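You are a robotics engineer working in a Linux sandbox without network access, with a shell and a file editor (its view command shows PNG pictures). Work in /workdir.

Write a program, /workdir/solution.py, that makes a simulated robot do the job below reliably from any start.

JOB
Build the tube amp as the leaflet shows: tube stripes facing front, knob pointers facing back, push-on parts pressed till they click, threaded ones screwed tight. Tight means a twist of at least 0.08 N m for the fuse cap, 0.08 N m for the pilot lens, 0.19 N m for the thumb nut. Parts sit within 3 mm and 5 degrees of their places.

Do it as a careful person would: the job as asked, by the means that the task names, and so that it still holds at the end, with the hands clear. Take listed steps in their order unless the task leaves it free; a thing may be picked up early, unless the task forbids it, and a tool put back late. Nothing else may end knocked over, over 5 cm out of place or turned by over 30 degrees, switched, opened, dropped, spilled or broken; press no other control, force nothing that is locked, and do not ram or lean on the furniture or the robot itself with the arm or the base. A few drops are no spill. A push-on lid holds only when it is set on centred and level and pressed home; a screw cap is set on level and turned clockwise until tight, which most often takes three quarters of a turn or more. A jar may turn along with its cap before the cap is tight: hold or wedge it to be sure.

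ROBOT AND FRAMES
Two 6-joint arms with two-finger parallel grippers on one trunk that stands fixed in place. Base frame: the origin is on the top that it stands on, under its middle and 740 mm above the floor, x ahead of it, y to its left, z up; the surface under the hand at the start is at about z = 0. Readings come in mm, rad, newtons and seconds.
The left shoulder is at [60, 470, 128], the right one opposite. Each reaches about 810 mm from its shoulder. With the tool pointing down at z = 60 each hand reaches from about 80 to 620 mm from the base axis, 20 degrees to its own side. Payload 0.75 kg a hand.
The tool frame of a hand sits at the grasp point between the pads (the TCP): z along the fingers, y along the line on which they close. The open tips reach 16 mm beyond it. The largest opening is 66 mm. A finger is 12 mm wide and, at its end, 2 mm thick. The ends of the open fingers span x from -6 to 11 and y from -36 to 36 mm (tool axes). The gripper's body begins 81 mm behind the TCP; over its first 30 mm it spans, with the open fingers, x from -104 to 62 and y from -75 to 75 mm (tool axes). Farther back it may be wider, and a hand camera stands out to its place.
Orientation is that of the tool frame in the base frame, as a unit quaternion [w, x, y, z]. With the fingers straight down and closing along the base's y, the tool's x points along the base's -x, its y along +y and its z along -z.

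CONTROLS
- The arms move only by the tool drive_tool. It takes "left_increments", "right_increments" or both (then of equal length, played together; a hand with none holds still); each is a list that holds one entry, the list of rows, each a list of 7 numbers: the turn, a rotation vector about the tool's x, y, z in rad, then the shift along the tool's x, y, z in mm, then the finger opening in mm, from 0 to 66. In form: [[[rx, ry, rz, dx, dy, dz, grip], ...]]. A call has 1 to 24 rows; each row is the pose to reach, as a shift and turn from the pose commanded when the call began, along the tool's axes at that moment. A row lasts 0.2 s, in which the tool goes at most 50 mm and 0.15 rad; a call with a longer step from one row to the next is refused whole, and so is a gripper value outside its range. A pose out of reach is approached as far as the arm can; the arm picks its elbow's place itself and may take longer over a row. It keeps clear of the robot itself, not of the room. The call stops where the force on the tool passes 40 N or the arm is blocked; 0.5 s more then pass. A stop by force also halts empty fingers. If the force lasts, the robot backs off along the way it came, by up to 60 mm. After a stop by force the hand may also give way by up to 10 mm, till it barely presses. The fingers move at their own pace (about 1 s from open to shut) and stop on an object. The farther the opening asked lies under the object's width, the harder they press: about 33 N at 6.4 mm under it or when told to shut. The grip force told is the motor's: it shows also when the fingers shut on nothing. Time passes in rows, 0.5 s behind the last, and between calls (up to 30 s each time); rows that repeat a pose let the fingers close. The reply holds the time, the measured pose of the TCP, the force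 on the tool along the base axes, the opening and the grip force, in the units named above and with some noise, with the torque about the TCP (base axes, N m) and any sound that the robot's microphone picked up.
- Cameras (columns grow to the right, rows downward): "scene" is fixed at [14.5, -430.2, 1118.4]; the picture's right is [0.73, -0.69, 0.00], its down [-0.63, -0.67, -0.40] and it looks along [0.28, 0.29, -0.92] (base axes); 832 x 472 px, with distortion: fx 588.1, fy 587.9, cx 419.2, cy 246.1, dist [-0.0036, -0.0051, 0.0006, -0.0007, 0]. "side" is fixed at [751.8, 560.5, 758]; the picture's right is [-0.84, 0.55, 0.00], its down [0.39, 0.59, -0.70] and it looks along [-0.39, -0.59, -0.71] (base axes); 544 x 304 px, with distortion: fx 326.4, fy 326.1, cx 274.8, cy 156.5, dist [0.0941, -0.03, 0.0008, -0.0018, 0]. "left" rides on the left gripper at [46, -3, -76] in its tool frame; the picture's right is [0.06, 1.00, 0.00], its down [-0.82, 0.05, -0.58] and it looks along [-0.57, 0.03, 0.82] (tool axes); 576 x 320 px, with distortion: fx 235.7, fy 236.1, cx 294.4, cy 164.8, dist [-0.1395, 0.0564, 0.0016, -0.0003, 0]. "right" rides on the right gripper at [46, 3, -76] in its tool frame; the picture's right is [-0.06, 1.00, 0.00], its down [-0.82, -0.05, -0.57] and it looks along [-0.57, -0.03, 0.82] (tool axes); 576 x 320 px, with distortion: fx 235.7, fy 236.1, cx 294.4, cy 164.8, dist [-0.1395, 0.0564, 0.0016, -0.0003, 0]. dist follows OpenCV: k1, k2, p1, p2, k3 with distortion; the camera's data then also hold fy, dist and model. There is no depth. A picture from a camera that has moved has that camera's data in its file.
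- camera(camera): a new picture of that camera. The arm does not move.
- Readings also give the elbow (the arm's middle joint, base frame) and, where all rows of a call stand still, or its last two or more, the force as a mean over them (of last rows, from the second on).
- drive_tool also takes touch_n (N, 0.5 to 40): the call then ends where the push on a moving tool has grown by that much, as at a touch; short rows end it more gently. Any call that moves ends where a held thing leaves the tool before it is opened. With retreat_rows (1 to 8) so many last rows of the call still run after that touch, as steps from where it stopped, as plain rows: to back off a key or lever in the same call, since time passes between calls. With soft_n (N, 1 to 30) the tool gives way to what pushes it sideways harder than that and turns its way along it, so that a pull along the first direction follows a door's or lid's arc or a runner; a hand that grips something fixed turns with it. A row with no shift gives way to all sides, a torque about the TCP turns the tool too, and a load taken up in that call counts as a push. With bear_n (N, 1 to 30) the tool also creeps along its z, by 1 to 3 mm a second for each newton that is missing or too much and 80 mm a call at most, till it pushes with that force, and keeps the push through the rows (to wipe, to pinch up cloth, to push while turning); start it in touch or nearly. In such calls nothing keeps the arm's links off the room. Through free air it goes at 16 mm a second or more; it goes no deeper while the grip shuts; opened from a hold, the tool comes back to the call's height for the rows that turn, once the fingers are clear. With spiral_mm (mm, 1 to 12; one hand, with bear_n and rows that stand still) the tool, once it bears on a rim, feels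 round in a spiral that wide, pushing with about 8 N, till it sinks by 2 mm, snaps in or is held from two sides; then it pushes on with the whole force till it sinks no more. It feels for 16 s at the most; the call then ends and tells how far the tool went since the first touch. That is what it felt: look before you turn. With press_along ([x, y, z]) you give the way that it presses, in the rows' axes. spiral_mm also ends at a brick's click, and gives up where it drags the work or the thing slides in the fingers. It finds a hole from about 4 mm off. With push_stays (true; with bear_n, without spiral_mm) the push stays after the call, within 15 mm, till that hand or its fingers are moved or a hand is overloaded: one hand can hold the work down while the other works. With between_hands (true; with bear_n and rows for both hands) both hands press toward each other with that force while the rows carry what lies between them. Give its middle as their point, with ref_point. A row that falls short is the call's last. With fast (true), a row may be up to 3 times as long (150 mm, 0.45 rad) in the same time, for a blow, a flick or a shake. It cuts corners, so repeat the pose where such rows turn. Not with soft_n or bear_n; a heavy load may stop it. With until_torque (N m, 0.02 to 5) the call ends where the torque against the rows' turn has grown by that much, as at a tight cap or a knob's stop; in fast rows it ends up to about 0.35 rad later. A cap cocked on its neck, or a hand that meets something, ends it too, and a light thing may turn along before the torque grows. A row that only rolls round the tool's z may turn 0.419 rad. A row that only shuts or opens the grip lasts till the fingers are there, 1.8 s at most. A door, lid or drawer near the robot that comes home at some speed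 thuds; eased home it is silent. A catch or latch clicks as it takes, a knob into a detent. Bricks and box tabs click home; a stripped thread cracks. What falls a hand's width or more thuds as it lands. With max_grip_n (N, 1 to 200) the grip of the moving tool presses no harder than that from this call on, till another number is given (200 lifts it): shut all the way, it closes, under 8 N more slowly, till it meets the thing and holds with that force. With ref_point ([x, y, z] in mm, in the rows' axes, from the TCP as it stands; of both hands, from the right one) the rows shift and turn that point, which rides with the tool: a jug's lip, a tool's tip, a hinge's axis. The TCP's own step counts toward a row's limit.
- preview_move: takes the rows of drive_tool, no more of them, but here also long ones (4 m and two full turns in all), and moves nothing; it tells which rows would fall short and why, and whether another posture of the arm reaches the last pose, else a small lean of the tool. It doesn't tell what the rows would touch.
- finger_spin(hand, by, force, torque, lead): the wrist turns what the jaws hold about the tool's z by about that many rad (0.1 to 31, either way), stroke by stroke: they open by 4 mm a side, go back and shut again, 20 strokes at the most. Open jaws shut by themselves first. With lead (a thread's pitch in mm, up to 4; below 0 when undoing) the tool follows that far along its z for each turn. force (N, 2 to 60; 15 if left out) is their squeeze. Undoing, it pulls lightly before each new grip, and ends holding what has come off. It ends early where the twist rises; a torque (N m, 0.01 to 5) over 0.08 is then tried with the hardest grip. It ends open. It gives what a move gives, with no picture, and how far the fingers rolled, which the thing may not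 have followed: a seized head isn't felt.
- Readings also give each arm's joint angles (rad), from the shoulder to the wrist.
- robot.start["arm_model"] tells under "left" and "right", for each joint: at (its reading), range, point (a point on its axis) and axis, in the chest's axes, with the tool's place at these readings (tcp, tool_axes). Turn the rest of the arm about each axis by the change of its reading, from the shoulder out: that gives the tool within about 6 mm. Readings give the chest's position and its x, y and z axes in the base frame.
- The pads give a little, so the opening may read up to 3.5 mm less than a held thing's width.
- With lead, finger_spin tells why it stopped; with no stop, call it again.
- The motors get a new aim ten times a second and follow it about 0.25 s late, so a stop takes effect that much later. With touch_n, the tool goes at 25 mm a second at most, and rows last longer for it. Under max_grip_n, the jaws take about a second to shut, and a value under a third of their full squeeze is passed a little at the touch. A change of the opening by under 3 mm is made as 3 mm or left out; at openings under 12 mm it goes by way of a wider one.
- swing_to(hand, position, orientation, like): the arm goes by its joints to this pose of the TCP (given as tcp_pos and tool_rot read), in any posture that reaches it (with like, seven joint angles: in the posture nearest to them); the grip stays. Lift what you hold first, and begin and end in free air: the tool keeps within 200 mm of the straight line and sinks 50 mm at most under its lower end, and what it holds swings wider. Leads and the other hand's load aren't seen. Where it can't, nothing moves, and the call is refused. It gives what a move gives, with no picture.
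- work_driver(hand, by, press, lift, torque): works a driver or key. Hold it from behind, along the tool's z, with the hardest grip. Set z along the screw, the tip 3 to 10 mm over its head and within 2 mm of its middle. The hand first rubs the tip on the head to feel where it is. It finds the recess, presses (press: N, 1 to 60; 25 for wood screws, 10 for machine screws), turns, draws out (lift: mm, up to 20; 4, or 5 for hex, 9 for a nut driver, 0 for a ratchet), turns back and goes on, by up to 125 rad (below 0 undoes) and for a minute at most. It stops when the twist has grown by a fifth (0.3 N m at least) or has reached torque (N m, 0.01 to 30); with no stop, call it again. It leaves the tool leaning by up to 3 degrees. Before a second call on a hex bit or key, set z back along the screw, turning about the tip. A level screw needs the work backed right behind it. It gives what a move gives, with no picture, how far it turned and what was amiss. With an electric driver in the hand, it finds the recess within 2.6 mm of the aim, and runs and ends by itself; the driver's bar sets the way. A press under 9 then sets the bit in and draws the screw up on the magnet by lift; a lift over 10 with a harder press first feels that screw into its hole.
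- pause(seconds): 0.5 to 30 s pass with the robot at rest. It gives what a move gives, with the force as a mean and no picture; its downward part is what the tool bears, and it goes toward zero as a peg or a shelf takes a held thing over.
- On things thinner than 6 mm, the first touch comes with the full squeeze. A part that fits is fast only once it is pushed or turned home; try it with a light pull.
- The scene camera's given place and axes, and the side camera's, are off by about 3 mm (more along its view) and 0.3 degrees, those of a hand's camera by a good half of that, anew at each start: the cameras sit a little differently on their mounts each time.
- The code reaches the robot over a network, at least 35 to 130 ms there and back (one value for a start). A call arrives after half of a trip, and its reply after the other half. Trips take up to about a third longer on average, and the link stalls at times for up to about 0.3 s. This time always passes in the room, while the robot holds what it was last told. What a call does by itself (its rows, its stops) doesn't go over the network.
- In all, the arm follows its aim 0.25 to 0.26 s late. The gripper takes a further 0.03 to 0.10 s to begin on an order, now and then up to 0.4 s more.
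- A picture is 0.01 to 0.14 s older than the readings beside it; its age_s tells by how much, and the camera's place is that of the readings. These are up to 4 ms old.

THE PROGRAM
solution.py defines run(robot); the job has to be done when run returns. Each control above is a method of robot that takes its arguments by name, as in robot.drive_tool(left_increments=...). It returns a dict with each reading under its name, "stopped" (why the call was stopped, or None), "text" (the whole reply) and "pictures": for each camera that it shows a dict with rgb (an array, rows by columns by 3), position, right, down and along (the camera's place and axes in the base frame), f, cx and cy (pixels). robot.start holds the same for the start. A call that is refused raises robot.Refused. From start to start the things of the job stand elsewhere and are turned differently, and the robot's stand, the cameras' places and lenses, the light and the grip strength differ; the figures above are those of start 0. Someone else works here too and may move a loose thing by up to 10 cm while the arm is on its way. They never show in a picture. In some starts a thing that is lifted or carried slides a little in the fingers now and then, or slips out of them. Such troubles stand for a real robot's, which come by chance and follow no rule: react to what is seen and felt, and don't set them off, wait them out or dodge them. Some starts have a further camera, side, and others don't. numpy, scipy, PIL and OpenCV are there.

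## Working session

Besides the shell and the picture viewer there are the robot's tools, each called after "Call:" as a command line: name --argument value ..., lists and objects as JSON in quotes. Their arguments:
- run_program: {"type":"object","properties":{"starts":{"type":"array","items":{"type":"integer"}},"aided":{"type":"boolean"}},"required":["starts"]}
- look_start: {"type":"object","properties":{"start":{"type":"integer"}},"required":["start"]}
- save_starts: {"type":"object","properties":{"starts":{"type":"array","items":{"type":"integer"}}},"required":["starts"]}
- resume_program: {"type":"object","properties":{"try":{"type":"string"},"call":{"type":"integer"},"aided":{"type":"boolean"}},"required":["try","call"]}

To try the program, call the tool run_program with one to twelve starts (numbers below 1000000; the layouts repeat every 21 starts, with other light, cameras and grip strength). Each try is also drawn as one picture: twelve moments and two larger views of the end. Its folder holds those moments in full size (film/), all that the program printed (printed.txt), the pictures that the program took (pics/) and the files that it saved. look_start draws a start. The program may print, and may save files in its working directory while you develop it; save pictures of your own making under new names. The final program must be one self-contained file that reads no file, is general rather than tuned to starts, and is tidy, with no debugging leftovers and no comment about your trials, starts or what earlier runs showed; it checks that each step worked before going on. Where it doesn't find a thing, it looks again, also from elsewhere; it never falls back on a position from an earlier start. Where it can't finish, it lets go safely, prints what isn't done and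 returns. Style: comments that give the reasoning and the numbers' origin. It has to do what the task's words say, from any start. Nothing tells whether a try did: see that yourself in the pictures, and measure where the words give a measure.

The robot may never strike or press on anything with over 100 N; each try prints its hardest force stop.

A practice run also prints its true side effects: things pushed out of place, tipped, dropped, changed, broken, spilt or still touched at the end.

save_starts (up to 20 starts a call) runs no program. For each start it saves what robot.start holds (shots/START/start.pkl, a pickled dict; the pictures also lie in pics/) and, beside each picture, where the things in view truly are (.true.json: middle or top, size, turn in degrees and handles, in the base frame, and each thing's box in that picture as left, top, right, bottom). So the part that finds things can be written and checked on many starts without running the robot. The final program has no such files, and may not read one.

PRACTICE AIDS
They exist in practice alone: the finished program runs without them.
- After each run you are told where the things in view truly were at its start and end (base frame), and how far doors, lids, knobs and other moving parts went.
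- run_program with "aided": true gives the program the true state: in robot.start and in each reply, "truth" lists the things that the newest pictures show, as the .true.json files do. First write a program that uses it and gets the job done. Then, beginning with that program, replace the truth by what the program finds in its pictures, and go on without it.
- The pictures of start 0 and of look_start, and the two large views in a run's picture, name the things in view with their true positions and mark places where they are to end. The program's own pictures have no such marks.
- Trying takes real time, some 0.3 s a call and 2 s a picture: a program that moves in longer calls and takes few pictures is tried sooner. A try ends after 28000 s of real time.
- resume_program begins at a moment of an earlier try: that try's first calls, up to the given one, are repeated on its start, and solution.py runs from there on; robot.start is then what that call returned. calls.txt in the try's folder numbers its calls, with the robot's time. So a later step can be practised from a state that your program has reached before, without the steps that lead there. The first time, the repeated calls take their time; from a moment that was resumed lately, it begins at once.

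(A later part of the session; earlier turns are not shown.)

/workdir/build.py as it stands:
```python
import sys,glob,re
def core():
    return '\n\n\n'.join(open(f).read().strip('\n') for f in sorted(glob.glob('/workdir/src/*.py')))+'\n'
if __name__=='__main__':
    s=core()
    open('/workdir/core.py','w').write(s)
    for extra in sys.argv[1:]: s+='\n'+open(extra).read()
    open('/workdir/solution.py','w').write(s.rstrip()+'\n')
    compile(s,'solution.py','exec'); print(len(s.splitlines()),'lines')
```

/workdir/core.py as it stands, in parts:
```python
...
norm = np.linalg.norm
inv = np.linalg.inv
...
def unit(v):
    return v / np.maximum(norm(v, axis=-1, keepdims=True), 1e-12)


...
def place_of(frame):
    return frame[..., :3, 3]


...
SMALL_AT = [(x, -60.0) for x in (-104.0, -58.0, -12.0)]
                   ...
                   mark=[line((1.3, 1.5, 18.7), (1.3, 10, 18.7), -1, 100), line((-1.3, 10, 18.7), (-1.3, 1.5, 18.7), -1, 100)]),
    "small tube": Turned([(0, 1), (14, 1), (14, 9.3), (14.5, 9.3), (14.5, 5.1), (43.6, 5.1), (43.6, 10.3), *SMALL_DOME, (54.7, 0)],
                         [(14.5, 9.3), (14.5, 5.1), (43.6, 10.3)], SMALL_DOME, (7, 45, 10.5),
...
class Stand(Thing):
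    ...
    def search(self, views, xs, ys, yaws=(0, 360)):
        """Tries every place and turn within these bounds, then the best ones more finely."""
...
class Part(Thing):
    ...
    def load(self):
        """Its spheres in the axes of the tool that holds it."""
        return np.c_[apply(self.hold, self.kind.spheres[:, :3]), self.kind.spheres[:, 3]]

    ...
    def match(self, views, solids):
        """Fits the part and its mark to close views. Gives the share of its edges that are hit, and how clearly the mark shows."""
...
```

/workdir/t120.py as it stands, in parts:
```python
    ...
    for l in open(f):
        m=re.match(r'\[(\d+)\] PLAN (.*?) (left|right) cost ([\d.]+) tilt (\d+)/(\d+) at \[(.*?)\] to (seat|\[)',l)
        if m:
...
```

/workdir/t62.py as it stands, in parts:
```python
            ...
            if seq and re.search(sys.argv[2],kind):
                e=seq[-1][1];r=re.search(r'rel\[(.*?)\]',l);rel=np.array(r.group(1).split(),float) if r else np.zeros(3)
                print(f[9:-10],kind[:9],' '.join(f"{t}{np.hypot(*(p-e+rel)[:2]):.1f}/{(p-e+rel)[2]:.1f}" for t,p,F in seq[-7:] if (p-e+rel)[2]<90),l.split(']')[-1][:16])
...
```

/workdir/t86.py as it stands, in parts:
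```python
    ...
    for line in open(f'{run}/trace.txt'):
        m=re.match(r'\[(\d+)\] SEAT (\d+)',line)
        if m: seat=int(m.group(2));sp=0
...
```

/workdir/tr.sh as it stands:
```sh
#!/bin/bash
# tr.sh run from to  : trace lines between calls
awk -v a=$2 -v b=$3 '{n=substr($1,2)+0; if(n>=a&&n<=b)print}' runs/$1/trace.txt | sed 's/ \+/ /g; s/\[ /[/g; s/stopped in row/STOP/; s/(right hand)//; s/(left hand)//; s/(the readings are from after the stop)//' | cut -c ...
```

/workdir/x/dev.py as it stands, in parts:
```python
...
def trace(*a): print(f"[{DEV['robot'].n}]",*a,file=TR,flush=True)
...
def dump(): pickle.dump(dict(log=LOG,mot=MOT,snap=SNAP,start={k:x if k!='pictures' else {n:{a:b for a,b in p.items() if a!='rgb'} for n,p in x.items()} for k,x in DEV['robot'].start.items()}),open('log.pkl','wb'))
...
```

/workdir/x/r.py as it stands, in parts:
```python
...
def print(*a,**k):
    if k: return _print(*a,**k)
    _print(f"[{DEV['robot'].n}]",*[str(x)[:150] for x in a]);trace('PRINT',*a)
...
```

```bash
cd /workdir && for r in runs/04[4-6]_*; do grep -H -E "heard:.*pop" $r/trace.txt | sed 's/ \+/ /g; s/\[ /[/g; s/runs.//; s/.trace.txt//; s/{.bear_n.: 8, .spiral_mm.: /{/; s/, .press_along[^}]*}/}/; s/the \(left\|right\) tool went since the first touch/went/' | cut -c1-250; done
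```

```text
044_start211:[474] r pick>move_to 5 t1101 p[74.3 -69.5 99.7] w20.6 F[-1.1 -0.7 -5.5] Tz0.02/-0.02 heard: pop
044_start213:[811] l sink>feel_for_hole 2 {3} t1752 p[-9.1 -60.2 100.5] w28.4 F[-2.1 5.1 1. ] Tz0.00/-0.01 went: [-3.9, 1.9, -11.1] | heard: pop | stopped in row 2 (left hand): it sank and bears again, or is held from two sides
044_start216:[1024] r pick>move_to 5 t2305 p[58.4 -1.5 152. ] w27.2 F[0.4 -0.6 -5.2] Tz-0.00/-0.02 heard: pop
044_start217:[683] l sink>feel_for_hole 2 {1.5} t1462 p[-105.8 -62.9 124.2] w28.9 F[-8. 6.4 -1.8] Tz0.03/0.13 went: [-0.1, -1.0, -0.5] | heard: pop | stopped in row 2 (left hand): it sank and bears again, or is held from two sides
044_start217:[720] l sink>feel_for_hole 2 {3} t1524 p[-104.2 -68.5 115.1] w28.6 F[-0.9 0.7 2.4] Tz-0.02/0.15 went: [-1.9, 0.3, -9.1] | heard: pop | stopped in row 2 (left hand): it sank and bears again, or is held from two sides
044_start230:[667] l sink>feel_for_hole 2 {3} t1513 p[-112.9 -51.5 117.9] w28.6 F[1.7 6.5 -2.3] Tz-0.14/-0.11 went: [-1.8, 3.1, -4.8] | heard: pop | stopped in row 2 (left hand): it sank and bears again, or is held from two sides
044_start230:[890] l sink>feel_for_hole 2 {3} t1992 p[-9.8 -52.4 105.3] w28.6 F[-0.9 3.2 2.8] Tz-0.07/0.06 went: [-2.2, 4.6, -8.2] | heard: pop | stopped in row 2 (left hand): it sank and bears again, or is held from two sides
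044_start230:[953] l sink>feel_for_hole 2 {1.5} t2139 p[-11.8 -55.9 96.5] w28.6 F[0.4 3.5 4.2] Tz-0.02/0.11 went: [-1.6, 1.1, -8.6] | heard: pop | stopped in row 2 (left hand): it sank and bears again, or is held from two sides
045_start210:[709] l sink>feel_for_hole 2 {1.5} t1544 p[-11.6 -57.7 123.3] w28.7 F[-1.2 2.2 -0.8] Tz-0.02/0.12 went: [-0.7, -1.2, -0.8] | heard: pop | stopped in row 2 (left hand): it sank and bears again, or is held from two sides
045_start210:[920] r pick>move_to 5 t1958 p[0.1 0. 148.5] w26.9 F[-1.9 -3.5 -5.4] Tz-0.03/-0.03 heard: pop
045_start219:[493] r pick>move_to 5 t1173 p[72.1 -70.3 95.4] w20.5 F[-0.5 -1.7 -5.5] Tz0.01/0.00 heard: pop
045_start219:[539] l pick>move_to 5 t1275 p[74.4 -71.7 96.7] w20.8 F[0.5 1.1 -6.3] Tz0.03/-0.02 heard: pop
045_start222:[639] l sink>feel_for_hole 2 {2} t1378 p[-105.5 -60. 116.7] w28.5 F[2.4 -6.9 5.3] Tz0.03/0.01 went: [-1.3, 3.0, -8.5] | heard: pop | stopped in row 2 (left hand): it sank and bears again, or is held from two sides
045_start222:[806] l sink>feel_for_hole 2 {1.5} t1720 p[-10.1 -59.7 125.3] w28.5 F[-3.4 4.3 -0.9] Tz-0.06/0.14 went: [0.6, -0.9, -0.2] | heard: pop | stopped in row 2 (left hand): it sank and bears again, or is held from two sides
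045_start222:[827] l sink>feel_for_hole 2 {2} t1762 p[-7.5 -57.5 123.6] w28.5 F[2.9 1.4 14. ] Tz-0.15/-0.28 went: [1.5, -1.2, -1.3] | heard: pop
045_start222:[888] l sink>feel_for_hole 2 {1.5} t1892 p[-10.5 -51.2 112.8] w28.5 F[-1.1 2.3 2.2] Tz0.05/0.05 went: [-0.8, 1.5, -8.5] | heard: pop | stopped in row 2 (left hand): it sank and bears again, or is held from two sides
045_start222:[937] l sink>feel_for_hole 2 {1.5} t2013 p[-13.6 -61.3 116. ] w28.5 F[-0.7 -10.8 14. ] Tz-0.00/0.33 went: [-0.3, 0.3, -5.3] | heard: pop
045_start224:[662] l pick>move_to 5 t1544 p[34. -70. 98.4] w20.3 F[-0.5 -0.2 -5.5] Tz-0.01/0.03 heard: pop
045_start224:[988] l sink>feel_for_hole 2 {2} t2192 p[-62. -54.2 113.7] w28.6 F[0.8 -0.6 4. ] Tz0.05/0.00 went: [1.7, -1.9, -15.2] | heard: pop | stopped in row 2 (left hand): it sank and bears again, or is held from two sides
045_start225:[604] l sink>feel_for_hole 2 {1.5} t1290 p[-55.9 -61.1 124.1] w28.6 F[-5.7 11.3 -2.8] Tz0.04/0.07 went: [0.0, -0.6, 0.6] | heard: pop | stopped in row 2 (left hand): it sank and bears again, or is held from two sides
045_start225:[606] l set_in>move_to 16 t1294 p[-55.4 -61.4 187.7] w28.6 F[-6.7 13.5 -6.1] Tz0.04/0.06 heard: pop
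045_start225:[892] r pick>move_to 5 t1847 p[-2.3 1.3 144.4] w27.1 F[0.1 -0.1 -6.5] Tz-0.00/0.09 heard: pop
045_start226:[729] l sink>feel_for_hole 2 {1.5} t1628 p[-9. -58.9 125. ] w28.9 F[0.2 0.4 -0.2] Tz0.04/-0.03 went: [-0.3, -1.1, -0.1] | heard: pop | stopped in row 2 (left hand): it sank and bears again, or is held from two sides
045_start226:[749] l sink>feel_for_hole 2 {2} t1671 p[-8.3 -58.9 122. ] w28.6 F[6.7 -5.1 15.7] Tz-0.12/-0.16 went: [0.4, -1.3, -2.6] | heard: pop
045_start226:[812] l sink>feel_for_hole 2 {1.5} t1800 p[-10.7 -51. 90.6] w28.6 F[-2.7 3.9 0.9] Tz-0.02/0.09 went: [0.3, 3.2, -8.1] | heard: pop | stopped in row 2 (left hand): it sank and bears again, or is held from two sides
045_start228:[895] r sink>feel_for_hole 2 {2} t1926 p[-56. -58.7 123.6] w28.6 F[-2.3 -3.2 -1. ] Tz0.04/-0.18 went: [0.4, 0.5, -0.4] | heard: pop | stopped in row 2 (right hand): it sank and bears again, or is held from two sides
045_start228:[914] r sink>feel_for_hole 2 {3} t1955 p[-50.9 -58.8 115.7] w28.4 F[-0.8 -3.1 2.2] Tz0.09/-0.24 went: [-0.7, -4.5, -7.9] | heard: pop | stopped in row 2 (right hand): it sank and bears again, or is held from two sides
046_start228:[613] r creep>move_to 3 t1418 p[-103. -58.6 122.2] w28.8 F[2.6 3. 9.1] Tz0.05/0.04 heard: pop
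046_start228:[653] r sink>feel_for_hole 2 {3} t1475 p[-95.7 -57.8 114.3] w28.4 F[0.5 -0.7 2.8] Tz0.03/0.02 went: [0.6, -6.6, -7.6] | heard: pop | stopped in row 2 (right hand): it sank and bears again, or is held from two sides
046_start228:[708] l sink>feel_for_hole 2 {1.5} t1588 p[-108.6 -57.1 105.6] w28.4 F[-2.5 2.8 2.5] Tz-0.04/0.17 went: [0.7, -0.6, -9.3] | heard: pop | stopped in row 2 (left hand): it sank and bears again, or is held from two sides
046_start229:[693] l sink>feel_for_hole 2 {2} t1554 p[-10.1 -58.2 124.3] w28.5 F[-3.7 5.5 -0.1] Tz-0.02/0.14 went: [-0.3, -0.5, -0.2] | heard: pop | stopped in row 2 (left hand): it sank and bears again, or is held from two sides
046_start229:[714] l sink>feel_for_hole 2 {3} t1597 p[-10.5 -54.8 121. ] w28.5 F[6.5 -7.1 13.4] Tz-0.17/-0.13 went: [-0.1, 2.5, -2.7] | heard: pop
046_start232:[722] l sink>feel_for_hole 2 {2} t1637 p[-8.3 -62.8 101.8] w28.5 F[-0.6 0. 1.6] Tz-0.04/-0.02 went: [0.6, -0.9, -0.5] | heard: pop | stopped in row 2 (left hand): it sank and bears again, or is held from two sides
046_start232:[845] l set_in>move_to 9 t1898 p[-56.8 0.2 164.8] w27.3 F[0. 0.5 -5.6] Tz0.02/-0.05 heard: pop
046_start234:[771] l sink>feel_for_hole 2 {1.5} t1771 p[-14. -58.7 96.5] w28.5 F[-2.2 5.2 4. ] Tz0.01/-0.02 went: [0.1, -0.1, -0.1] | heard: pop | stopped in row 2 (left hand): it sank and bears again, or is held from two sides
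046_start235:[996] l pick>move_to 5 t2295 p[-57.6 -0.2 146.2] w27.1 F[0.4 -1.4 -5.5] Tz-0.01/0.04 heard: pop
```

```bash
cd /workdir && ./tr.sh 046_start232 700 745 210 | grep -v "look" | sed 's/{.bear_n.: 8, .spiral_mm.: /{/; s/, .press_along[^}]*}/}/; s/the \(left\|right\) tool went since the first touch/went/'; echo; ./tr.sh 046_start232 832 850 240 | grep -v "look"| sed 's/{.bear_n.: 8, .spiral_mm.: /{/; s/, .press_along[^}]*}/}/; s/the \(left\|right\) tool went since the first touch/went/'; echo;  ./tr.sh 046_start234 760 785 260 | grep -v "look"| sed 's/{.bear_n.: 8, .spiral_mm.: /{/; s/, .press_along[^}]*}/}/; s/the \(left\|right\) tool went since the first touch/went/'; grep -n "SMALL_TOP\|SMALL_AT" src/d_shapes.py
```

```text
[700] l creep>move_to 3 t1600 p[-5.9 -63.8 106.6] w28.5 F[0.9 -1.2 3.2] Tz-0.04/-0.18 
[701] l creep>move_to 3 t1602 p[-7.6 -64.7 104.9] w28.5 F[-0.5 0.5 1.5] Tz-0.02/0.01 
[702] l creep>move_to 3 t1603 p[-6.8 -63.3 103.7] w28.5 F[-0.4 8.8 1.8] Tz-0.03/0.04 
[703] l creep>move_to 3 t1604 p[-6.1 -63.1 103.6] w28.5 F[2.4 0.1 4.6] Tz-0.00/-0.17 
[704] l sink>feel_for_hole 2 {1.5} t1611 p[-7.5 -63. 102.6] w28.5 F[0.7 -0.5 1.7] Tz-0.04/-0.13 went: [1.3, 0.0, -
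[705] l set_in>relax 1 t1612 p[-7.4 -62.9 102.7] w28.5 F[-0.7 -1. -3.2] Tz0.03/0.16 
[706] l set_in>move_to 16 t1616 p[-6.9 -61.6 164.9] w28.5 F[1. 0.2 -6.4] Tz0.03/-0.24 
[707] SIGHT True 0.92 moved [2.5 6.6 0. -4. 1.3 0.5] TRUE-est [0.4 1.1 -0.1] tilt 3/3
[708] l lower>move_to 5 t1618 p[-6.7 -63.9 159.5] w28.5 F[-0.4 -2.5 2.7] Tz-0.04/0.16 
[709] SIGHT True 0.86 moved [0.5 -0.3 -0. 0.1 0.1 0.1] TRUE-est [0.3 1.4 -0.4] tilt 1/1
[710] l creep>move_to 4 t1620 p[-5. -64.7 154.6] w28.5 F[-0.5 9.2 0.6] Tz0.01/-0.25 
[711] l creep>move_to 3 t1621 p[-6.6 -64.2 152.5] w28.5 F[-0.9 -1.5 2.7] Tz-0.00/0.21 
[712] l creep>move_to 3 t1622 p[-6.2 -64. 148.8] w28.5 F[-1.2 9.6 0.5] Tz0.01/0.07 
[713] l creep>move_to 3 t1624 p[-4.7 -63.1 147.5] w28.5 F[0.5 -2.7 3.4] Tz-0.03/0.03 
[714] l creep>move_to 3 t1625 p[-6.2 -64.5 145.3] w28.5 F[0. -2. 3.3] Tz-0.06/0.24 
[715] l creep>move_to 3 t1626 p[-5.7 -64.2 141.3] w28.5 F[-0.8 8.4 1.2] Tz0.05/-0.27 
[716] l lower>move_to 12 t1629 p[-5.6 -63.5 111.5] w28.5 F[0.1 -1.4 3.2] Tz-0.01/0.18 
[717] SIGHT True 0.82 moved [0. -0.1 -0. -0.1 -0. 0. ] TRUE-est [0.3 0.7 -0.1] tilt 1/0
[718] l creep>move_to 3 t1631 p[-6.3 -64.1 105.1] w28.5 F[-0.8 -1.6 3.2] Tz-0.00/0.22 
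[719] l creep>move_to 3 t1632 p[-6.6 -64. 103.2] w28.5 F[0.8 -2.1 3.4] Tz-0.04/0.18 
[720] l creep>move_to 3 t1634 p[-6.4 -65.1 102.5] w28.5 F[1. 3.6 3.7] Tz-0.03/-0.20 
[721] l creep>move_to 3 t1635 p[-6.8 -64.3 102.5] w28.5 F[-4. 9.4 5.1] Tz0.13/0.31 
[722] l sink>feel_for_hole 2 {2} t1637 p[-8.3 -62.8 101.8] w28.5 F[-0.6 0. 1.6] Tz-0.04/-0.02 went: [0.6, -0.9, -
[723] l set_in>relax 1 t1638 p[-8.4 -62.8 101.9] w28.5 F[0.9 2.5 -2.9] Tz-0.00/-0.10 
[724] l set_in>move_to 16 t1642 p[-7.1 -62.5 164. ] w28.5 F[1. 1. -6.6] Tz0.02/-0.25 heard: snap
[725] SIGHT True 0.77 moved [1.3 4.4 0. -2.7 0.4 0.3] TRUE-est [-0.2 1.6 -0.3] tilt 4/1
[726] l lower>move_to 5 t1644 p[-6.3 -64.6 159.6] w28.5 F[1.2 -1.2 3.6] Tz-0.01/-0.20 
[727] SIGHT True 0.78 moved [1.9 2.4 -0.2 -1.6 1.1 -0.2] TRUE-est [0.4 0.7 0.3] tilt 3/1
[728] l creep>move_to 4 t1646 p[-5.9 -64.4 152.9] w28.5 F[0.4 8.1 0.6] Tz0.02/-0.20 
[729] l creep>move_to 3 t1647 p[-5.4 -64.2 150.7] w28.5 F[-0.9 -1.9 3.3] Tz-0.03/0.25 
[730] l creep>move_to 3 t1648 p[-5.5 -64.6 148.1] w28.5 F[-0.5 -1.4 3.4] Tz-0.04/0.24 
[731] l creep>move_to 3 t1649 p[-5.7 -64.4 145.7] w28.5 F[-1.4 0.1 3.1] Tz-0.02/0.21 
[732] l creep>move_to 3 t1650 p[-5.9 -64.1 143.9] w28.5 F[-0.1 -1.4 3.9] Tz-0.03/0.23 
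[733] l creep>move_to 3 t1652 p[-5.9 -64.4 141.9] w28.5 F[0. -1.8 3.8] Tz-0.06/0.23 
[734] l lower>move_to 12 t1655 p[-5.9 -65. 109.4] w28.5 F[-0.3 -0.3 2.6] Tz0.04/0.04 
[735] SIGHT True 0.87 moved [1.3 1.9 -0.1 -1.3 1. -0.1] TRUE-est [-0.1 1.2 -0.5] tilt 3/1
[736] l creep>move_to 3 t1656 p[-5. -63.7 104.6] w28.5 F[0.7 -1. 3.5] Tz-0.06/-0.15 
[737] l creep>move_to 3 t1658 p[-5.5 -65.2 102.5] w28.5 F[1.2 -2.1 2.5] Tz-0.00/-0.08 
[738] l creep>move_to 3 t1659 p[-6.1 -64.4 99.4] w28.5 F[-1.3 8.9 2.1] Tz0.03/-0.20 
[739] l creep>move_to 3 t1660 p[-6.2 -64.2 97.1] w28.5 F[-1.3 3.6 1.6] Tz0.01/0.13 
[740] l lower>move_to 2 t1661 p[-5.4 -63.8 94.7] w28.5 F[0.3 -1.3 2.1] Tz-0.01/0.24 
[741] l set_in>lower 6 t1663 p[-5.3 -64.4 93.9] w28.5 F[1. -2.8 8.4] Tz0.02/-0.22 
[741] SET_IN rel[0.2 0.1 1.5] tilt0.4 yaw140
[742] l push_on>press 7 t1665 p[-4.7 -64.2 92.7] w28.5 F[-5.1 9.5 19.9] Tz0.24/-0.22 heard: snap
[743] l press>relax 4 t1667 p[-4.8 -64.2 93. ] w28.5 F[-2.9 -3.4 1.1] Tz0.00/-0.02 
[743] PRESS None rel[0.7 -0. 0.5] tilt0.4 yaw140
[744] l open_and_rise>set_fingers 1 t1668 p[-5.4 -64.4 93.2] w38.6 F[0.4 -4.3 -0.3] Tz-0.04/0.03 
[745] l open_and_rise>move_to 6 t1670 p[-5.4 -65.2 135.1] w38.6 F[-0.4 0.8 -5.4] Tz0.03/0.18 

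[832] l grip>move_to 6 t1867 p[-38.4 -330.1 88.3] w39.8 F[0.2 -2.6 3.9] Tz0.01/0.07 
[833] l grip>set_fingers 1 t1868 p[-38.5 -330.2 88.2] w27.3 F[-0.3 0. 5.3] Tz0.00/0.06 
[834] l pick>move_to 5 t1870 p[-37.5 -330.5 114.9] w27.3 F[0.5 -0.4 -6.1] Tz-0.03/-0.10 
[835] l set_in>travel 20 t1875 p[-65.3 -80.1 237.4] w27.3 F[-5.8 13.6 -5.3] Tz-0.00/0.10 
[836] l set_in>travel 12 t1878 p[-55.8 -2.8 154. ] w27.3 F[7.7 -16.8 2.7] Tz0.03/0.01 
[837] SIGHT True 0.70 moved [-0.5 -0.6 0.1 0.7 -1.6 0.5] TRUE-est [-0.5 1.2 1.3] tilt 1/1 yaw -0
[838] l lower>move_to 3 t1880 p[-56.2 -3.5 156.4] w27.3 F[7.1 -18.3 2.5] Tz0.01/0.09 
[839] SIGHT True 0.76 moved [0.2 0.1 -0.4 -0.2 -0.3 0.2] TRUE-est [-1.1 2. 0.8] tilt 1/0 yaw -0
[840] l creep>move_to 3 t1882 p[-56.6 -4.7 150.2] w27.3 F[0.9 -0.3 0. ] Tz0.02/-0.05 
[841] l creep>move_to 3 t1883 p[-55.2 -4.4 150.4] w27.3 F[-2.6 7.7 -2.8] Tz0.02/-0.02 
[842] l creep>move_to 3 t1884 p[-55.2 -4. 150.5] w27.3 F[-1.4 2.8 0.5] Tz0.07/0.01 
[843] l sink>feel_for_hole 2 {1.5} t1894 p[-56.5 -0.8 134.5] w27.3 F[-3.1 6.8 -4.5] Tz0.00/-0.01 went: [0.5, -0.7, -0.6] | heard: snap | STOP 2
[844] l set_in>relax 1 t1895 p[-56.4 -1.5 134.4] w27.3 F[-3.4 9. -8.6] Tz0.05/-0.06 
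[845] l set_in>move_to 9 t1898 p[-56.8 0.2 164.8] w27.3 F[0. 0.5 -5.6] Tz0.02/-0.05 heard: pop
[846] SIGHT True 0.75 moved [3.1 1.5 -1.9 -2.4 3.9 -0.2] TRUE-est [-0.7 2.3 1.2] tilt 3/1 yaw -0
[847] l lower>move_to 4 t1900 p[-54.9 -3.9 160.2] w27.3 F[7. -16.5 1.9] Tz0.01/0.03 
[848] SIGHT True 0.79 moved [0.9 0.5 -0.2 -0.6 0.7 0.3] TRUE-est [-0.9 1.9 0.7] tilt 2/0 yaw -0
[849] l creep>move_to 4 t1902 p[-55. -3.3 156.3] w27.3 F[4.9 -11.1 3. ] Tz-0.00/0.05 
[850] l creep>move_to 3 t1903 p[-55.5 -3.8 156. ] w27.3 F[1.5 -4.8 3.3] Tz-0.02/-0.01 

[760] l creep>move_to 3 t1749 p[-12.7 -59.9 151.6] w28.7 F[5. -9.6 2.5] Tz-0.01/0.00 
[761] l creep>move_to 3 t1750 p[-12. -58.9 151.2] w28.7 F[-5.4 12.3 -4.9] Tz0.01/0.00 
[762] l creep>move_to 3 t1751 p[-13.2 -60.1 150.3] w28.7 F[2.9 -6.5 4.5] Tz-0.02/0.01 
[763] l sink>feel_for_hole 2 {1.5} t1758 p[-15.5 -59.1 104.2] w28.6 F[0.9 -1.1 0. ] Tz-0.01/0.01 went: [0.2, -0.2, -0.2] | STOP 2 : it sank and bears again, or is h
[764] l lower>move_to 4 t1759 p[-13.3 -58.8 119.4] w28.6 F[-6. 14.9 -4.6] Tz0.04/-0.02 
[765] SIGHT True 0.80 moved [2.3 1.2 -0. -0.8 1.3 0.5] TRUE-est [0.5 2. -0.1] tilt 1/1
[766] l creep>move_to 5 t1761 p[-13.1 -58.8 108.4] w28.6 F[8.9 -17.5 1. ] Tz0.02/-0.04 
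[767] l creep>move_to 3 t1762 p[-12.9 -59.1 106.4] w28.6 F[8.8 -16.7 0.3] Tz-0.00/0.00 
[768] l creep>move_to 3 t1764 p[-12.4 -60.1 104.6] w28.6 F[5.5 -13.3 0.8] Tz0.01/0.01 
[769] l creep>move_to 3 t1765 p[-12.7 -59.9 103.3] w28.6 F[4.1 -5.9 3.4] Tz-0.02/0.01 
[770] l creep>move_to 3 t1766 p[-12.7 -60.2 103.2] w28.6 F[-4.8 8.8 -1.7] Tz0.08/-0.06 
[771] l sink>feel_for_hole 2 {1.5} t1771 p[-14. -58.7 96.5] w28.5 F[-2.2 5.2 4. ] Tz0.01/-0.02 went: [0.1, -0.1, -0.1] | heard: pop | STOP 2 : it sank and bears ag
[772] l set_in>lower 4 t1772 p[-13.6 -58.7 97.2] w28.5 F[-4.9 11.7 -0.1] Tz-0.04/0.02 heard: snap
[772] SET_IN rel[-1.3 1.1 1.8] tilt0.4 yaw-120
[773] l push_on>press 11 t1775 p[-13.9 -59.2 96.3] w28.5 F[0.5 -1. 15.4] Tz-0.05/0.06 
[774] l push_on>press 7 t1777 p[-13. -60.3 94.6] w28.5 F[3. -5.4 24. ] Tz-0.06/0.04 heard: snap
[775] l press>relax 4 t1778 p[-12.7 -60. 94.7] w28.5 F[-2.6 2.8 -7.2] Tz0.05/0.02 
[775] PRESS None rel[-0.1 -0.4 -0.7] tilt0.1 yaw-120
[776] l open_and_rise>set_fingers 1 t1780 p[-12.8 -59.9 95.1] w38.5 F[-1.9 4.9 -3.5] Tz0.01/0.01 
[777] l open_and_rise>move_to 7 t1781 p[-12.1 -59. 148. ] w38.5 F[0.1 1.8 -6.9] Tz0.02/0.00 
[778] SIGHT True 0.78 moved [-0.5 -0.3 11.7 -0.4 0.7 1.9] rel[-0. 0.1 0.2] tilt0.1 yaw-120 TRUE-est [0.1 1.2 -0.2] tilt 0/0
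[778] CHECK_SEATED 0.2 rel[-0. 0.1 0.2] tilt0.1 yaw-120 TRUE-est [0.1 1.2 -0.2] tilt 0/0
[778] SEAT 11 capacitor
[783] MATCH v2 0.85 1.00
[783] EXAMINE capacitor v2 [160, 23, 100]
[783] INSPECT capacitor@[455. 196. 23.] ax[-98. -19. 0.] TRUE-est [0.3 1.7 -0.9] tilt 90/90
[783] PLAN capacitor left cost 2.7 tilt 45/45 at [-1.8 -0. 39.8] to [160. 124. 0.] stroke 0.0
108:SMALL_AT = [(x, -60.0) for x in (-104.0, -58.0, -12.0)]
112:FUSE_TOP, LENS_TOP, SHAFT_TOP, SMALL_TOP, CLAMP_TOP, OCTAL_TOP = 79.0, 66.0, 70.0, 64.5, 68.0, 71.0
117:    + [ring(*at, SMALL_TOP, 12.1, -1) for at in SMALL_AT] + [ring(*at, SMALL_TOP - 1, 6.2, 1, 20) for at in SMALL_AT]
130:    + [cylinder(*at, (PLATE, OCTAL_TOP), 18) for at in OCTALS_AT] + [cylinder(*at, (PLATE, SMALL_TOP), 12) for at in SMALL_AT]
```

```bash
cd /workdir && cat > t121.py <<'E'
import re,glob,sys,collections,pickle
import numpy as np
from core import *
np.set_printoptions(precision=1,suppress=True,linewidth=200)
kind=sys.argv[1] if len(sys.argv)>1 else 'shield'
rows=[]
num=lambda s:np.array([float(x) for x in s.split()])
for f in sorted(glob.glob('runs/04[3-9]_*/trace.txt')):
    try: D=pickle.load(open(f.replace('trace.txt','log.pkl'),'rb'))
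    except Exception as e: continue
    L={l['call']:l for l in D['log']}
    cur=None;seat=None
    for l in open(f):
        m=re.match(r'\[(\d+)\] SEAT (\d+)',l)
        if m: seat=int(m[2])
        m=re.match(r'\[(\d+)\] PLAN (.*?) (left|right) cost ([\d.]+) tilt (\d+)/(\d+) at \[(.*?)\] to (seat|\[)',l)
        if m:
            cur=None
            if m[2]==kind and m[8]=='seat': cur=dict(run=f.split('/')[1],seat=seat,n=int(m[1]),arm=m[3],tilt=int(m[6]),z=float(m[7].split()[2]),feel=0,pop=0,lifts=0,look=None)
            continue
        if cur is None: continue
        n=int(l[1:l.index(']')])
        if 'feel_for_hole' in l: cur['feel']+=1
        if 'set_in>relax' in l: cur['lifts']+=1
        if 'heard: pop' in l: cur['pop']+=1
        if '  look' in l: cur['look']=n
        if 'SET_IN rel' in l: cur['set']=num(re.search(r'rel\[(.*?)\]',l)[1])
        if 'PRESS' in l and 'rel[' in l:
            cur['press']=num(re.search(r'rel\[(.*?)\]',l)[1]);g=L[cur['look']];C=g['stands'][0][0]
            T=inv(C)@g['tool'];eye=place_of(inv(C)@g['frame']);s=np.array([*SMALL_AT[(seat-5)%3],0]) if kind in('shield','small tube') else place_of(T)
            u=unit((s-eye)*[1,1,0]);y=unit(T[:3,1]*[1,1,0]);x=np.cross(y,Z);x*=np.sign(x@u)
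            cur['A']=np.array([x,np.cross(Z,x)])[:,:2];cur['d']=norm((s-eye)[:2]);cur['B']=C[:2,:2];rows.append(cur);cur=None
pickle.dump(rows,open('/tmp/sh.pkl','wb'))
def st(v,k,fr): a=np.array([(r[fr]@r[k][:2]) if fr else r[k][:2] for r in v]);return f"{a.mean(0)}±{a.std(0)}"
for name,key in (('seat',lambda r:r['seat']),('arm,tilt',lambda r:(r['arm'],r['tilt'])),('z',lambda r:round(r['z']/10)),('feel',lambda r:min(r['feel'],2))):
    g=collections.defaultdict(list)
    for r in rows: g[key(r)].append(r)
    for k in sorted(g): v=g[k];print(name,k,len(v),'nofeel',sum(not r['feel'] for r in v),'chassis',st(v,'press',None),'cam',st(v,'press','A'),'base',st(v,'press','B'),'| set cam',st(v,'set','A'))
E
python3 build.py >/dev/null; python3 t121.py
```

```text
seat 8 31 nofeel 9 chassis [ 0.  -0.1]±[1.  0.9] cam [-0.3 -0.2]±[1.2 0.6] base [-0.5 -0. ]±[0.8 1. ] | set cam [ 0.4 -0.2]±[0.9 0.6]
seat 9 30 nofeel 11 chassis [-0.1  0. ]±[1.  0.8] cam [-0.2  0.1]±[1.  0.8] base [-0.2  0.1]±[0.9 0.9] | set cam [ 0.2 -0. ]±[0.7 0.7]
seat 10 31 nofeel 13 chassis [ 0.2 -0.1]±[0.7 0.9] cam [-0.   0.1]±[0.9 0.7] base [-0.1  0. ]±[0.9 0.7] | set cam [ 0.3 -0.1]±[0.7 0.7]
arm,tilt ('left', 15) 14 nofeel 6 chassis [-0.5 -0. ]±[1.3 0.8] cam [-0.2 -0.2]±[1.5 0.6] base [-0.6  0.3]±[0.8 1.3] | set cam [ 0.4 -0.1]±[0.8 0.3]
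arm,tilt ('left', 30) 9 nofeel 4 chassis [0.4 0.3]±[0.9 0.8] cam [-0.4  0.3]±[0.9 0.7] base [0.3 0.2]±[0.9 0.8] | set cam [0.5 0.2]±[0.8 0.7]
arm,tilt ('left', 45) 26 nofeel 6 chassis [ 0.2 -0.1]±[0.7 0.9] cam [-0.1 -0.1]±[1.  0.6] base [-0.1  0.1]±[0.8 0.8] | set cam [ 0.4 -0.2]±[0.7 0.4]
arm,tilt ('left', 60) 27 nofeel 7 chassis [ 0.  -0.1]±[0.8 0.7] cam [-0.2 -0.1]±[0.8 0.7] base [-0.2 -0.2]±[0.9 0.6] | set cam [ 0.1 -0.2]±[0.8 0.8]
arm,tilt ('right', 15) 5 nofeel 4 chassis [-0.1  0.5]±[0.4 0.3] cam [ 0.1 -0.2]±[0.5 0.5] base [-0.1  0.5]±[0.4 0.3] | set cam [ 0.1 -0.4]±[0.4 1.1]
arm,tilt ('right', 45) 10 nofeel 6 chassis [ 0.1 -0.8]±[0.7 1. ] cam [0.  0.3]±[1.2 0.7] base [-0.9 -0.2]±[0.9 0.5] | set cam [0.2 0.3]±[0.4 0.3]
arm,tilt ('right', 60) 1 nofeel 0 chassis [-0.2  1.4]±[0. 0.] cam [-0.2  1.4]±[0. 0.] base [-0.5  1.3]±[0. 0.] | set cam [0.  1.3]±[0. 0.]
z 3 26 nofeel 7 chassis [ 0.2 -0.2]±[0.8 0.7] cam [-0.3  0. ]±[0.8 0.8] base [-0.3 -0.2]±[0.9 0.6] | set cam [ 0.2 -0. ]±[0.8 0.7]
z 4 23 nofeel 7 chassis [-0.  -0.1]±[1.  0.9] cam [-0.1 -0. ]±[1.1 0.7] base [-0.4  0.1]±[0.9 0.9] | set cam [ 0.3 -0.1]±[0.6 0.8]
z 5 43 nofeel 19 chassis [-0.   0.1]±[0.9 0.9] cam [-0.1 -0. ]±[1.1 0.6] base [-0.1  0.1]±[0.9 0.9] | set cam [ 0.3 -0.1]±[0.8 0.5]
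feel 0 33 nofeel 33 chassis [0.  0.2]±[0.9 0.7] cam [-0.   0.1]±[1.  0.5] base [0.  0.1]±[0.8 0.8] | set cam [0.3 0.1]±[0.4 0.4]
feel 1 45 nofeel 0 chassis [ 0.1 -0.1]±[0.7 0.7] cam [-0.1 -0.1]±[0.8 0.7] base [-0.3 -0.1]±[0.8 0.6] | set cam [ 0.2 -0.2]±[0.9 0.8]
feel 2 14 nofeel 0 chassis [-0.3 -0.7]±[1.3 1.3] cam [-0.5 -0.1]±[1.6 0.9] base [-0.7  0.4]±[1.1 1.3] | set cam [ 0.3 -0.1]±[0.8 0.8]
```

```bash
cd /workdir && cat > t122.py <<'E'
import re,glob,sys,collections,pickle
import numpy as np
from core import *
np.set_printoptions(precision=1,suppress=True,linewidth=200)
rows=[]
for f in sorted(glob.glob('runs/04[3-9]_*/log.pkl')):
    D=pickle.load(open(f,'rb'));M=D['mot'];logs=D['log']
    sh={s:np.add(D['start']['chest position'],D['start']['arm_model'][s]['point'][1]) for s in('left','right')}
    for i,g in enumerate(logs):
        if not g['tag'].endswith('lower>check_hold'): continue
        held=[p for p in g['parts'] if p['hold'] is not None]
        if not held or held[0]['kind']!='shield': continue
        nxt=logs[i+1] if i+1<len(logs) else None
        if nxt is None: continue
        h2=[p for p in nxt['parts'] if p['kind']=='shield' and p['hold'] is not None]
        C=g['stands'][0][0];b=place_of(inv(C)@g['tool']@held[0]['hold'])
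        if not 66<b[2]<80 or abs(b[1]+60)>8: continue
        seat=np.array([*SMALL_AT[np.argmin([abs(b[0]-s[0]) for s in SMALL_AT])],0])
        rows.append(dict(run=f.split('/')[1],call=g['call'],g=g,seat=seat,sh=sh[g['side']],mot=[m for m in M if g['call']<m['n']<=nxt['call']],next=nxt))
pickle.dump(rows,open('/tmp/land.pkl','wb'));print(len(rows))
E
python3 t122.py; ls runs/046_start228/pics | head -5;  ls runs/046_start228/pics | wc -l; cat lv.py; sed -n 1,140p src/f_cell.py
```

```text
145
000_left.json
000_left.png
000_right.json
000_right.png
000_scene.json
562
# lv.py run call [call...] : pictures of looks with the model drawn in
import sys,json,pickle,os
from dv import *
from sheet import sheet
from PIL import Image
def looks(run):
    d=pickle.load(open(f'runs/{run}/log.pkl','rb'));fs=[f for f in sorted(glob.glob(f'runs/{run}/pics/*.json'),key=lambda f:int(os.path.basename(f).split('_')[0])) if ('left' in f or 'right' in f) and '/000_' not in f and 'true' not in f]
    assert len(fs)>=len(d['log']),(len(fs),len(d['log']))
    for l,f in zip(d['log'],fs[len(fs)-len(d["log"]):]): l['file']=f
    return {l['call']:l for l in d['log']}
def view_of(l):
    pic=json.load(open(l['file']));pic['rgb']=np.array(Image.open(l['file'][:-4]+'png').convert('RGB'));v=View(pic);a=l['arms'][l['side']=='right']
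    v.frame=l['frame'];v.doubt=l['vdoubt'];v.rgb=pic['rgb'];v.block_fingers(inv(l['frame'])@l['tool'],l['width']);return v
def parts_of(l):
    out=[]
    for d in l['parts']:
        p=Part(KINDS[d['kind']],d['frame']);p.doubt=d['doubt'];p.hold=d['hold'];p.seat=d['seat'];out.append(p)
        if d['marked']: p.shape=Marked(p.kind.shape)
    return out
def draw(l,k=2,half=None,over=True):
    v=view_of(l);im=canvas(v,k);P=parts_of(l)
    if over:
        for p in P:
            if norm(p.core-v.eye)<330: e,_=p.shape.marks(apply(inv(p.frame),[v.eye])[0]);mark(im,v,apply(p.frame,e[:,:3]),(0,255,0),k,r=0 if k<3 else 1)
        f=l['stands'][0][0];mark(im,v,apply(f,CHASSIS.edges[:,:3]),(0,255,255),k,r=0)
    if half: im=crop(im,v,l['tool'][:3,3]+10*l['tool'][:3,2] if not isinstance(half,tuple) else half[1],half if not isinstance(half,tuple) else half[0],k)
    return im
if __name__=='__main__':
    L=looks(sys.argv[1]);half=int(sys.argv[2]);cs=[int(a) for a in sys.argv[3:]];k=3 if half and half<70 else 2 if half else 1
    sheet([draw(L[c],k if half else 2,half) for c in cs],min(len(cs),4 if half else 2),'v/a.png',1 if half else .7,[str(c) for c in cs])
# ------------------------------------------------------------------------------------------------
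# The work cell: what stands where, and ways through it
# ------------------------------------------------------------------------------------------------

TABLE = box((-150, 900), (-900, 900), (-100, 0))
# The table's top as the scene camera shows it, and the stretch of it on which the arms work well.
TOP_X, TOP_Y = (-70, 700), (-665, 560)
FIELD_X, FIELD_Y = (80, 580), (-580, 505)
HALVES = ((10, np.inf), (-np.inf, -10))  # the left arm's share of y and the right arm's
TALLEST = 110  # no loose part is higher: a tube in its ring reaches 103


def rod(start, end, radius):
    middle = aligned(pose(np.add(start, end) / 2), np.subtract(end, start))
    return Solid(middle, np.array([radius, radius, norm(np.subtract(end, start)) / 2]), True)


class Cell:
    def __init__(self, robot):
        self.robot, self.ear = robot, Ear()
        self.arms = [Arm(robot, side, self.ear) for side in ("left", "right")]
        self.random = np.random.default_rng(1)
        # The trunk is a pole that rises from the origin and leans back by 0.3; each arm stands on a foot under its shoulder.
        # All are taken as wide as the robot itself keeps its arms off them.
        self.furniture = [TABLE, cylinder(0, 0, (0, 90), 55), rod((0, 0, 0), (-240, 0, 800), 52)]
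        self.furniture += [cylinder(*arm.shoulder[:2], zs, radius) for arm in self.arms for zs, radius in (((0, 90), 120), ((0, 130), 92))]
        self.chassis = Stand(CHASSIS, [CHASSIS_BODY, *CHASSIS_FITTINGS])
        self.boards = [Stand(TUBE_BOARD, [BOARD_BODY, *TUBE_BOARD_FITTINGS]), Stand(KNOB_BOARD, [BOARD_BODY, *KNOB_BOARD_FITTINGS])]
        self.leaflet = Stand(LEAFLET, [LEAFLET_BODY])
        self.seats, self.parts = chassis_seats(self.chassis), []
        self.unseen = [box(FIELD_X, FIELD_Y, (0, STUD_TOP)), box((480, 700), (-660, -170), (0, 300))]  # may hold things not yet found
        self.last_seen = {}  # by kind, where a missing part last was
        self.mistakes = []  # kind and place of what looked like a part only from afar

    def things(self, but=()):
        """The solids of all that stands on the table."""
        return [solid for thing in [self.chassis, *self.boards, self.leaflet, *self.parts] if thing not in but for solid in thing.solids()]

    def loose_solids(self, but=()):
        return [solid for part in self.parts if not part.seat and part not in but for solid in part.solids()]

    def solids(self, arm, but=()):
        """All that this arm must keep clear of."""
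        other = self.other(arm)
        joints = [place_of(frame) for frame in joint_frames(other.shoulder, other.joints)]
        links = [rod(joints[1], joints[2], 50), rod(joints[2], joints[4], 50), box((-105, 65), (-78, 78), (-230, TIP)).moved(other.tool)]
        return self.furniture + links + self.things([*but, arm.part])

    def gaps(self, arm, joints, opening, solids, load=None):
        """The least gap between the solids and the arm, its hand and its load (spheres in tool axes)."""
        spheres = hand_spheres(opening) if load is None else np.vstack([hand_spheres(opening), load])
        links, radii = arm_spheres(arm.shoulder, joints)
        return np.minimum(clearance(solids, apply(arm.tool_at(joints), spheres[:, :3]), spheres[:, 3]),
                          clearance(solids, links[..., 4:, :], radii[4:]))

    def route(self, arm, goal):
        """Joint angles, a row apart, on a free way to the goal. Ways grow from both ends, first upward and then
        at random, till two of them can be joined."""
        ends, solids = np.array([arm.joints, goal]), self.solids(arm)
        opening, load = (arm.width, arm.part.load) if arm.part else (max(arm.opening, arm.width), None)
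        outline = BODY_SPHERES[:, :3] if load is None else np.vstack([BODY_SPHERES, load])[:, :3]
        end_gaps = [(group, self.gaps(arm, ends, opening, group, load)) for group in (solids, self.unseen)]

        def leg(start, end):
            """Steps that move no part of the hand by much more than 12 mm."""
            points = apply(arm.tool_at(np.linspace(start, end, 13)), np.vstack([outline, TIP * Z]))
            return np.linspace(start, end, int(norm(np.diff(points, axis=0), axis=-1).max()) + 2)[1:]

        def free(start, end, boldness):
            """The hand strays some 10 mm from a fast path; near the ends it may be as close to things as it is there."""
            path = leg(start, end)
            allowance = 0.2 * (1 - boldness) * norm(place_of(arm.tool_at(path))[:, None] - place_of(arm.tool_at(ends)), axis=-1) - 1.5
            return all(np.all(self.gaps(arm, path, opening, group, load) >= np.minimum((gaps + allowance).min(1), 20 - 10 * boldness))
                       for group, gaps in end_gaps)

        def raised(joints, height):
            """The tool that much higher, or if that is out of reach, the wrist drawn in with its angles kept."""
            out = arm.joints_for(shift(z=height) @ arm.tool_at(joints))
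            if joint_slack(out) > 0 and np.abs(out - joints).max() < 0.8:
                return out
            return np.clip(joints + height / 400 * np.array([0, -1, 0, 0, np.cos(joints[3]), 0]), JOINT_LOW, JOINT_HIGH)

        def stops():
            trees = [[[end]] for end in ends]
            if free(*ends, 0):
                return ends
            for n in range(400):
                tree, others, boldness = trees[n % 2], trees[1 - n % 2], min(n / 150, 1)
                if n < 8:
                    way, stop = tree[-1], raised(tree[-1][-1], 45)
                else:
                    way = tree[self.random.integers(len(tree))]
                    stop = raised(way[-1], self.random.uniform(0, 80)) + self.random.normal(0, self.random.uniform(0.02, 0.4), 6)
                if joint_slack(stop) >= 0 and free(way[-1], stop, boldness):
                    tree.append(way + [stop])
                    for other in sorted(others, key=lambda other: norm(other[-1] - stop))[:4]:
                        if free(stop, other[-1], boldness):
                            return (tree[-1] + other[::-1])[::1 - 2 * (n % 2)]
            raise Trouble(f"no free way for the {arm.side} arm")

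        way = stops()
        path = np.vstack([leg(start, end) for start, end in zip(way, way[1:])])
        # Three steps make a row in the open, one near things.
        row = np.cumsum(1 / np.clip(self.gaps(arm, path, opening, solids, load) // 8, 1, 3) + 1e-6).astype(int)
        return path[np.r_[np.diff(row, prepend=0)[:-1] > 0, True]]

    def travel(self, arm, joints):
        stopped = arm.follow(self.route(arm, joints), rest=1)
        if stopped:
            raise Trouble(f"the {arm.side} arm was stopped on its way: {stopped}")

    def other(self, arm):
        return self.arms[1 - self.arms.index(arm)]

    def park(self, arm):
        """Beside its own foot an arm is out of the other's way and out of the scene camera's view of the table."""
        joints = arm.joints_for(shift(200, np.sign(arm.shoulder[1]) * 560, 300) @ HAND_DOWN)
        if np.abs(joints - arm.joints).max() > 0.15:
            self.travel(arm, joints)

    def viewpoints(self, arm, targets, distances, tilts, count=150):
        """Free postures that aim the hand's camera at one of the targets, from a distance and at an angle from
        straight above within these bounds. Gives their joint angles and camera poses."""
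        n, random = 8000, self.random
        about = turn(Z, random.uniform(0, 2 * np.pi, n))
        cameras = about @ turn(Y, rad(random.uniform(*tilts, n))) @ turn(Z, random.uniform(0, 2 * np.pi, n)) @ HAND_DOWN
        aim = cameras[:, :3, :3] @ unit(np.array([0, -0.25, 1]))  # the fingers cover part of the picture's lower half
        cameras[:, :3, 3] = random.choice(np.reshape(targets, (-1, 3)), n) - aim * random.uniform(*distances, (n, 1))
        joints = arm.joints_for(cameras @ inv(arm.mount))
        keep = np.flatnonzero(joint_slack(joints) > 0.03)[:3 * count]
        if len(keep):
            keep = keep[self.gaps(arm, joints[keep], arm.opening, self.solids(arm) + self.unseen) >= 18][:count]
        return joints[keep], cameras[keep]

    def look_from_best(self, arm, joints, merits):
        """Takes a picture from the posture of the highest merit, less a little for the way there."""
        for i in np.argsort(0.1 * np.abs(joints - arm.joints).max(1) - merits)[:8]:
            try:
                self.travel(arm, joints[i])
                return self.look(arm)
```

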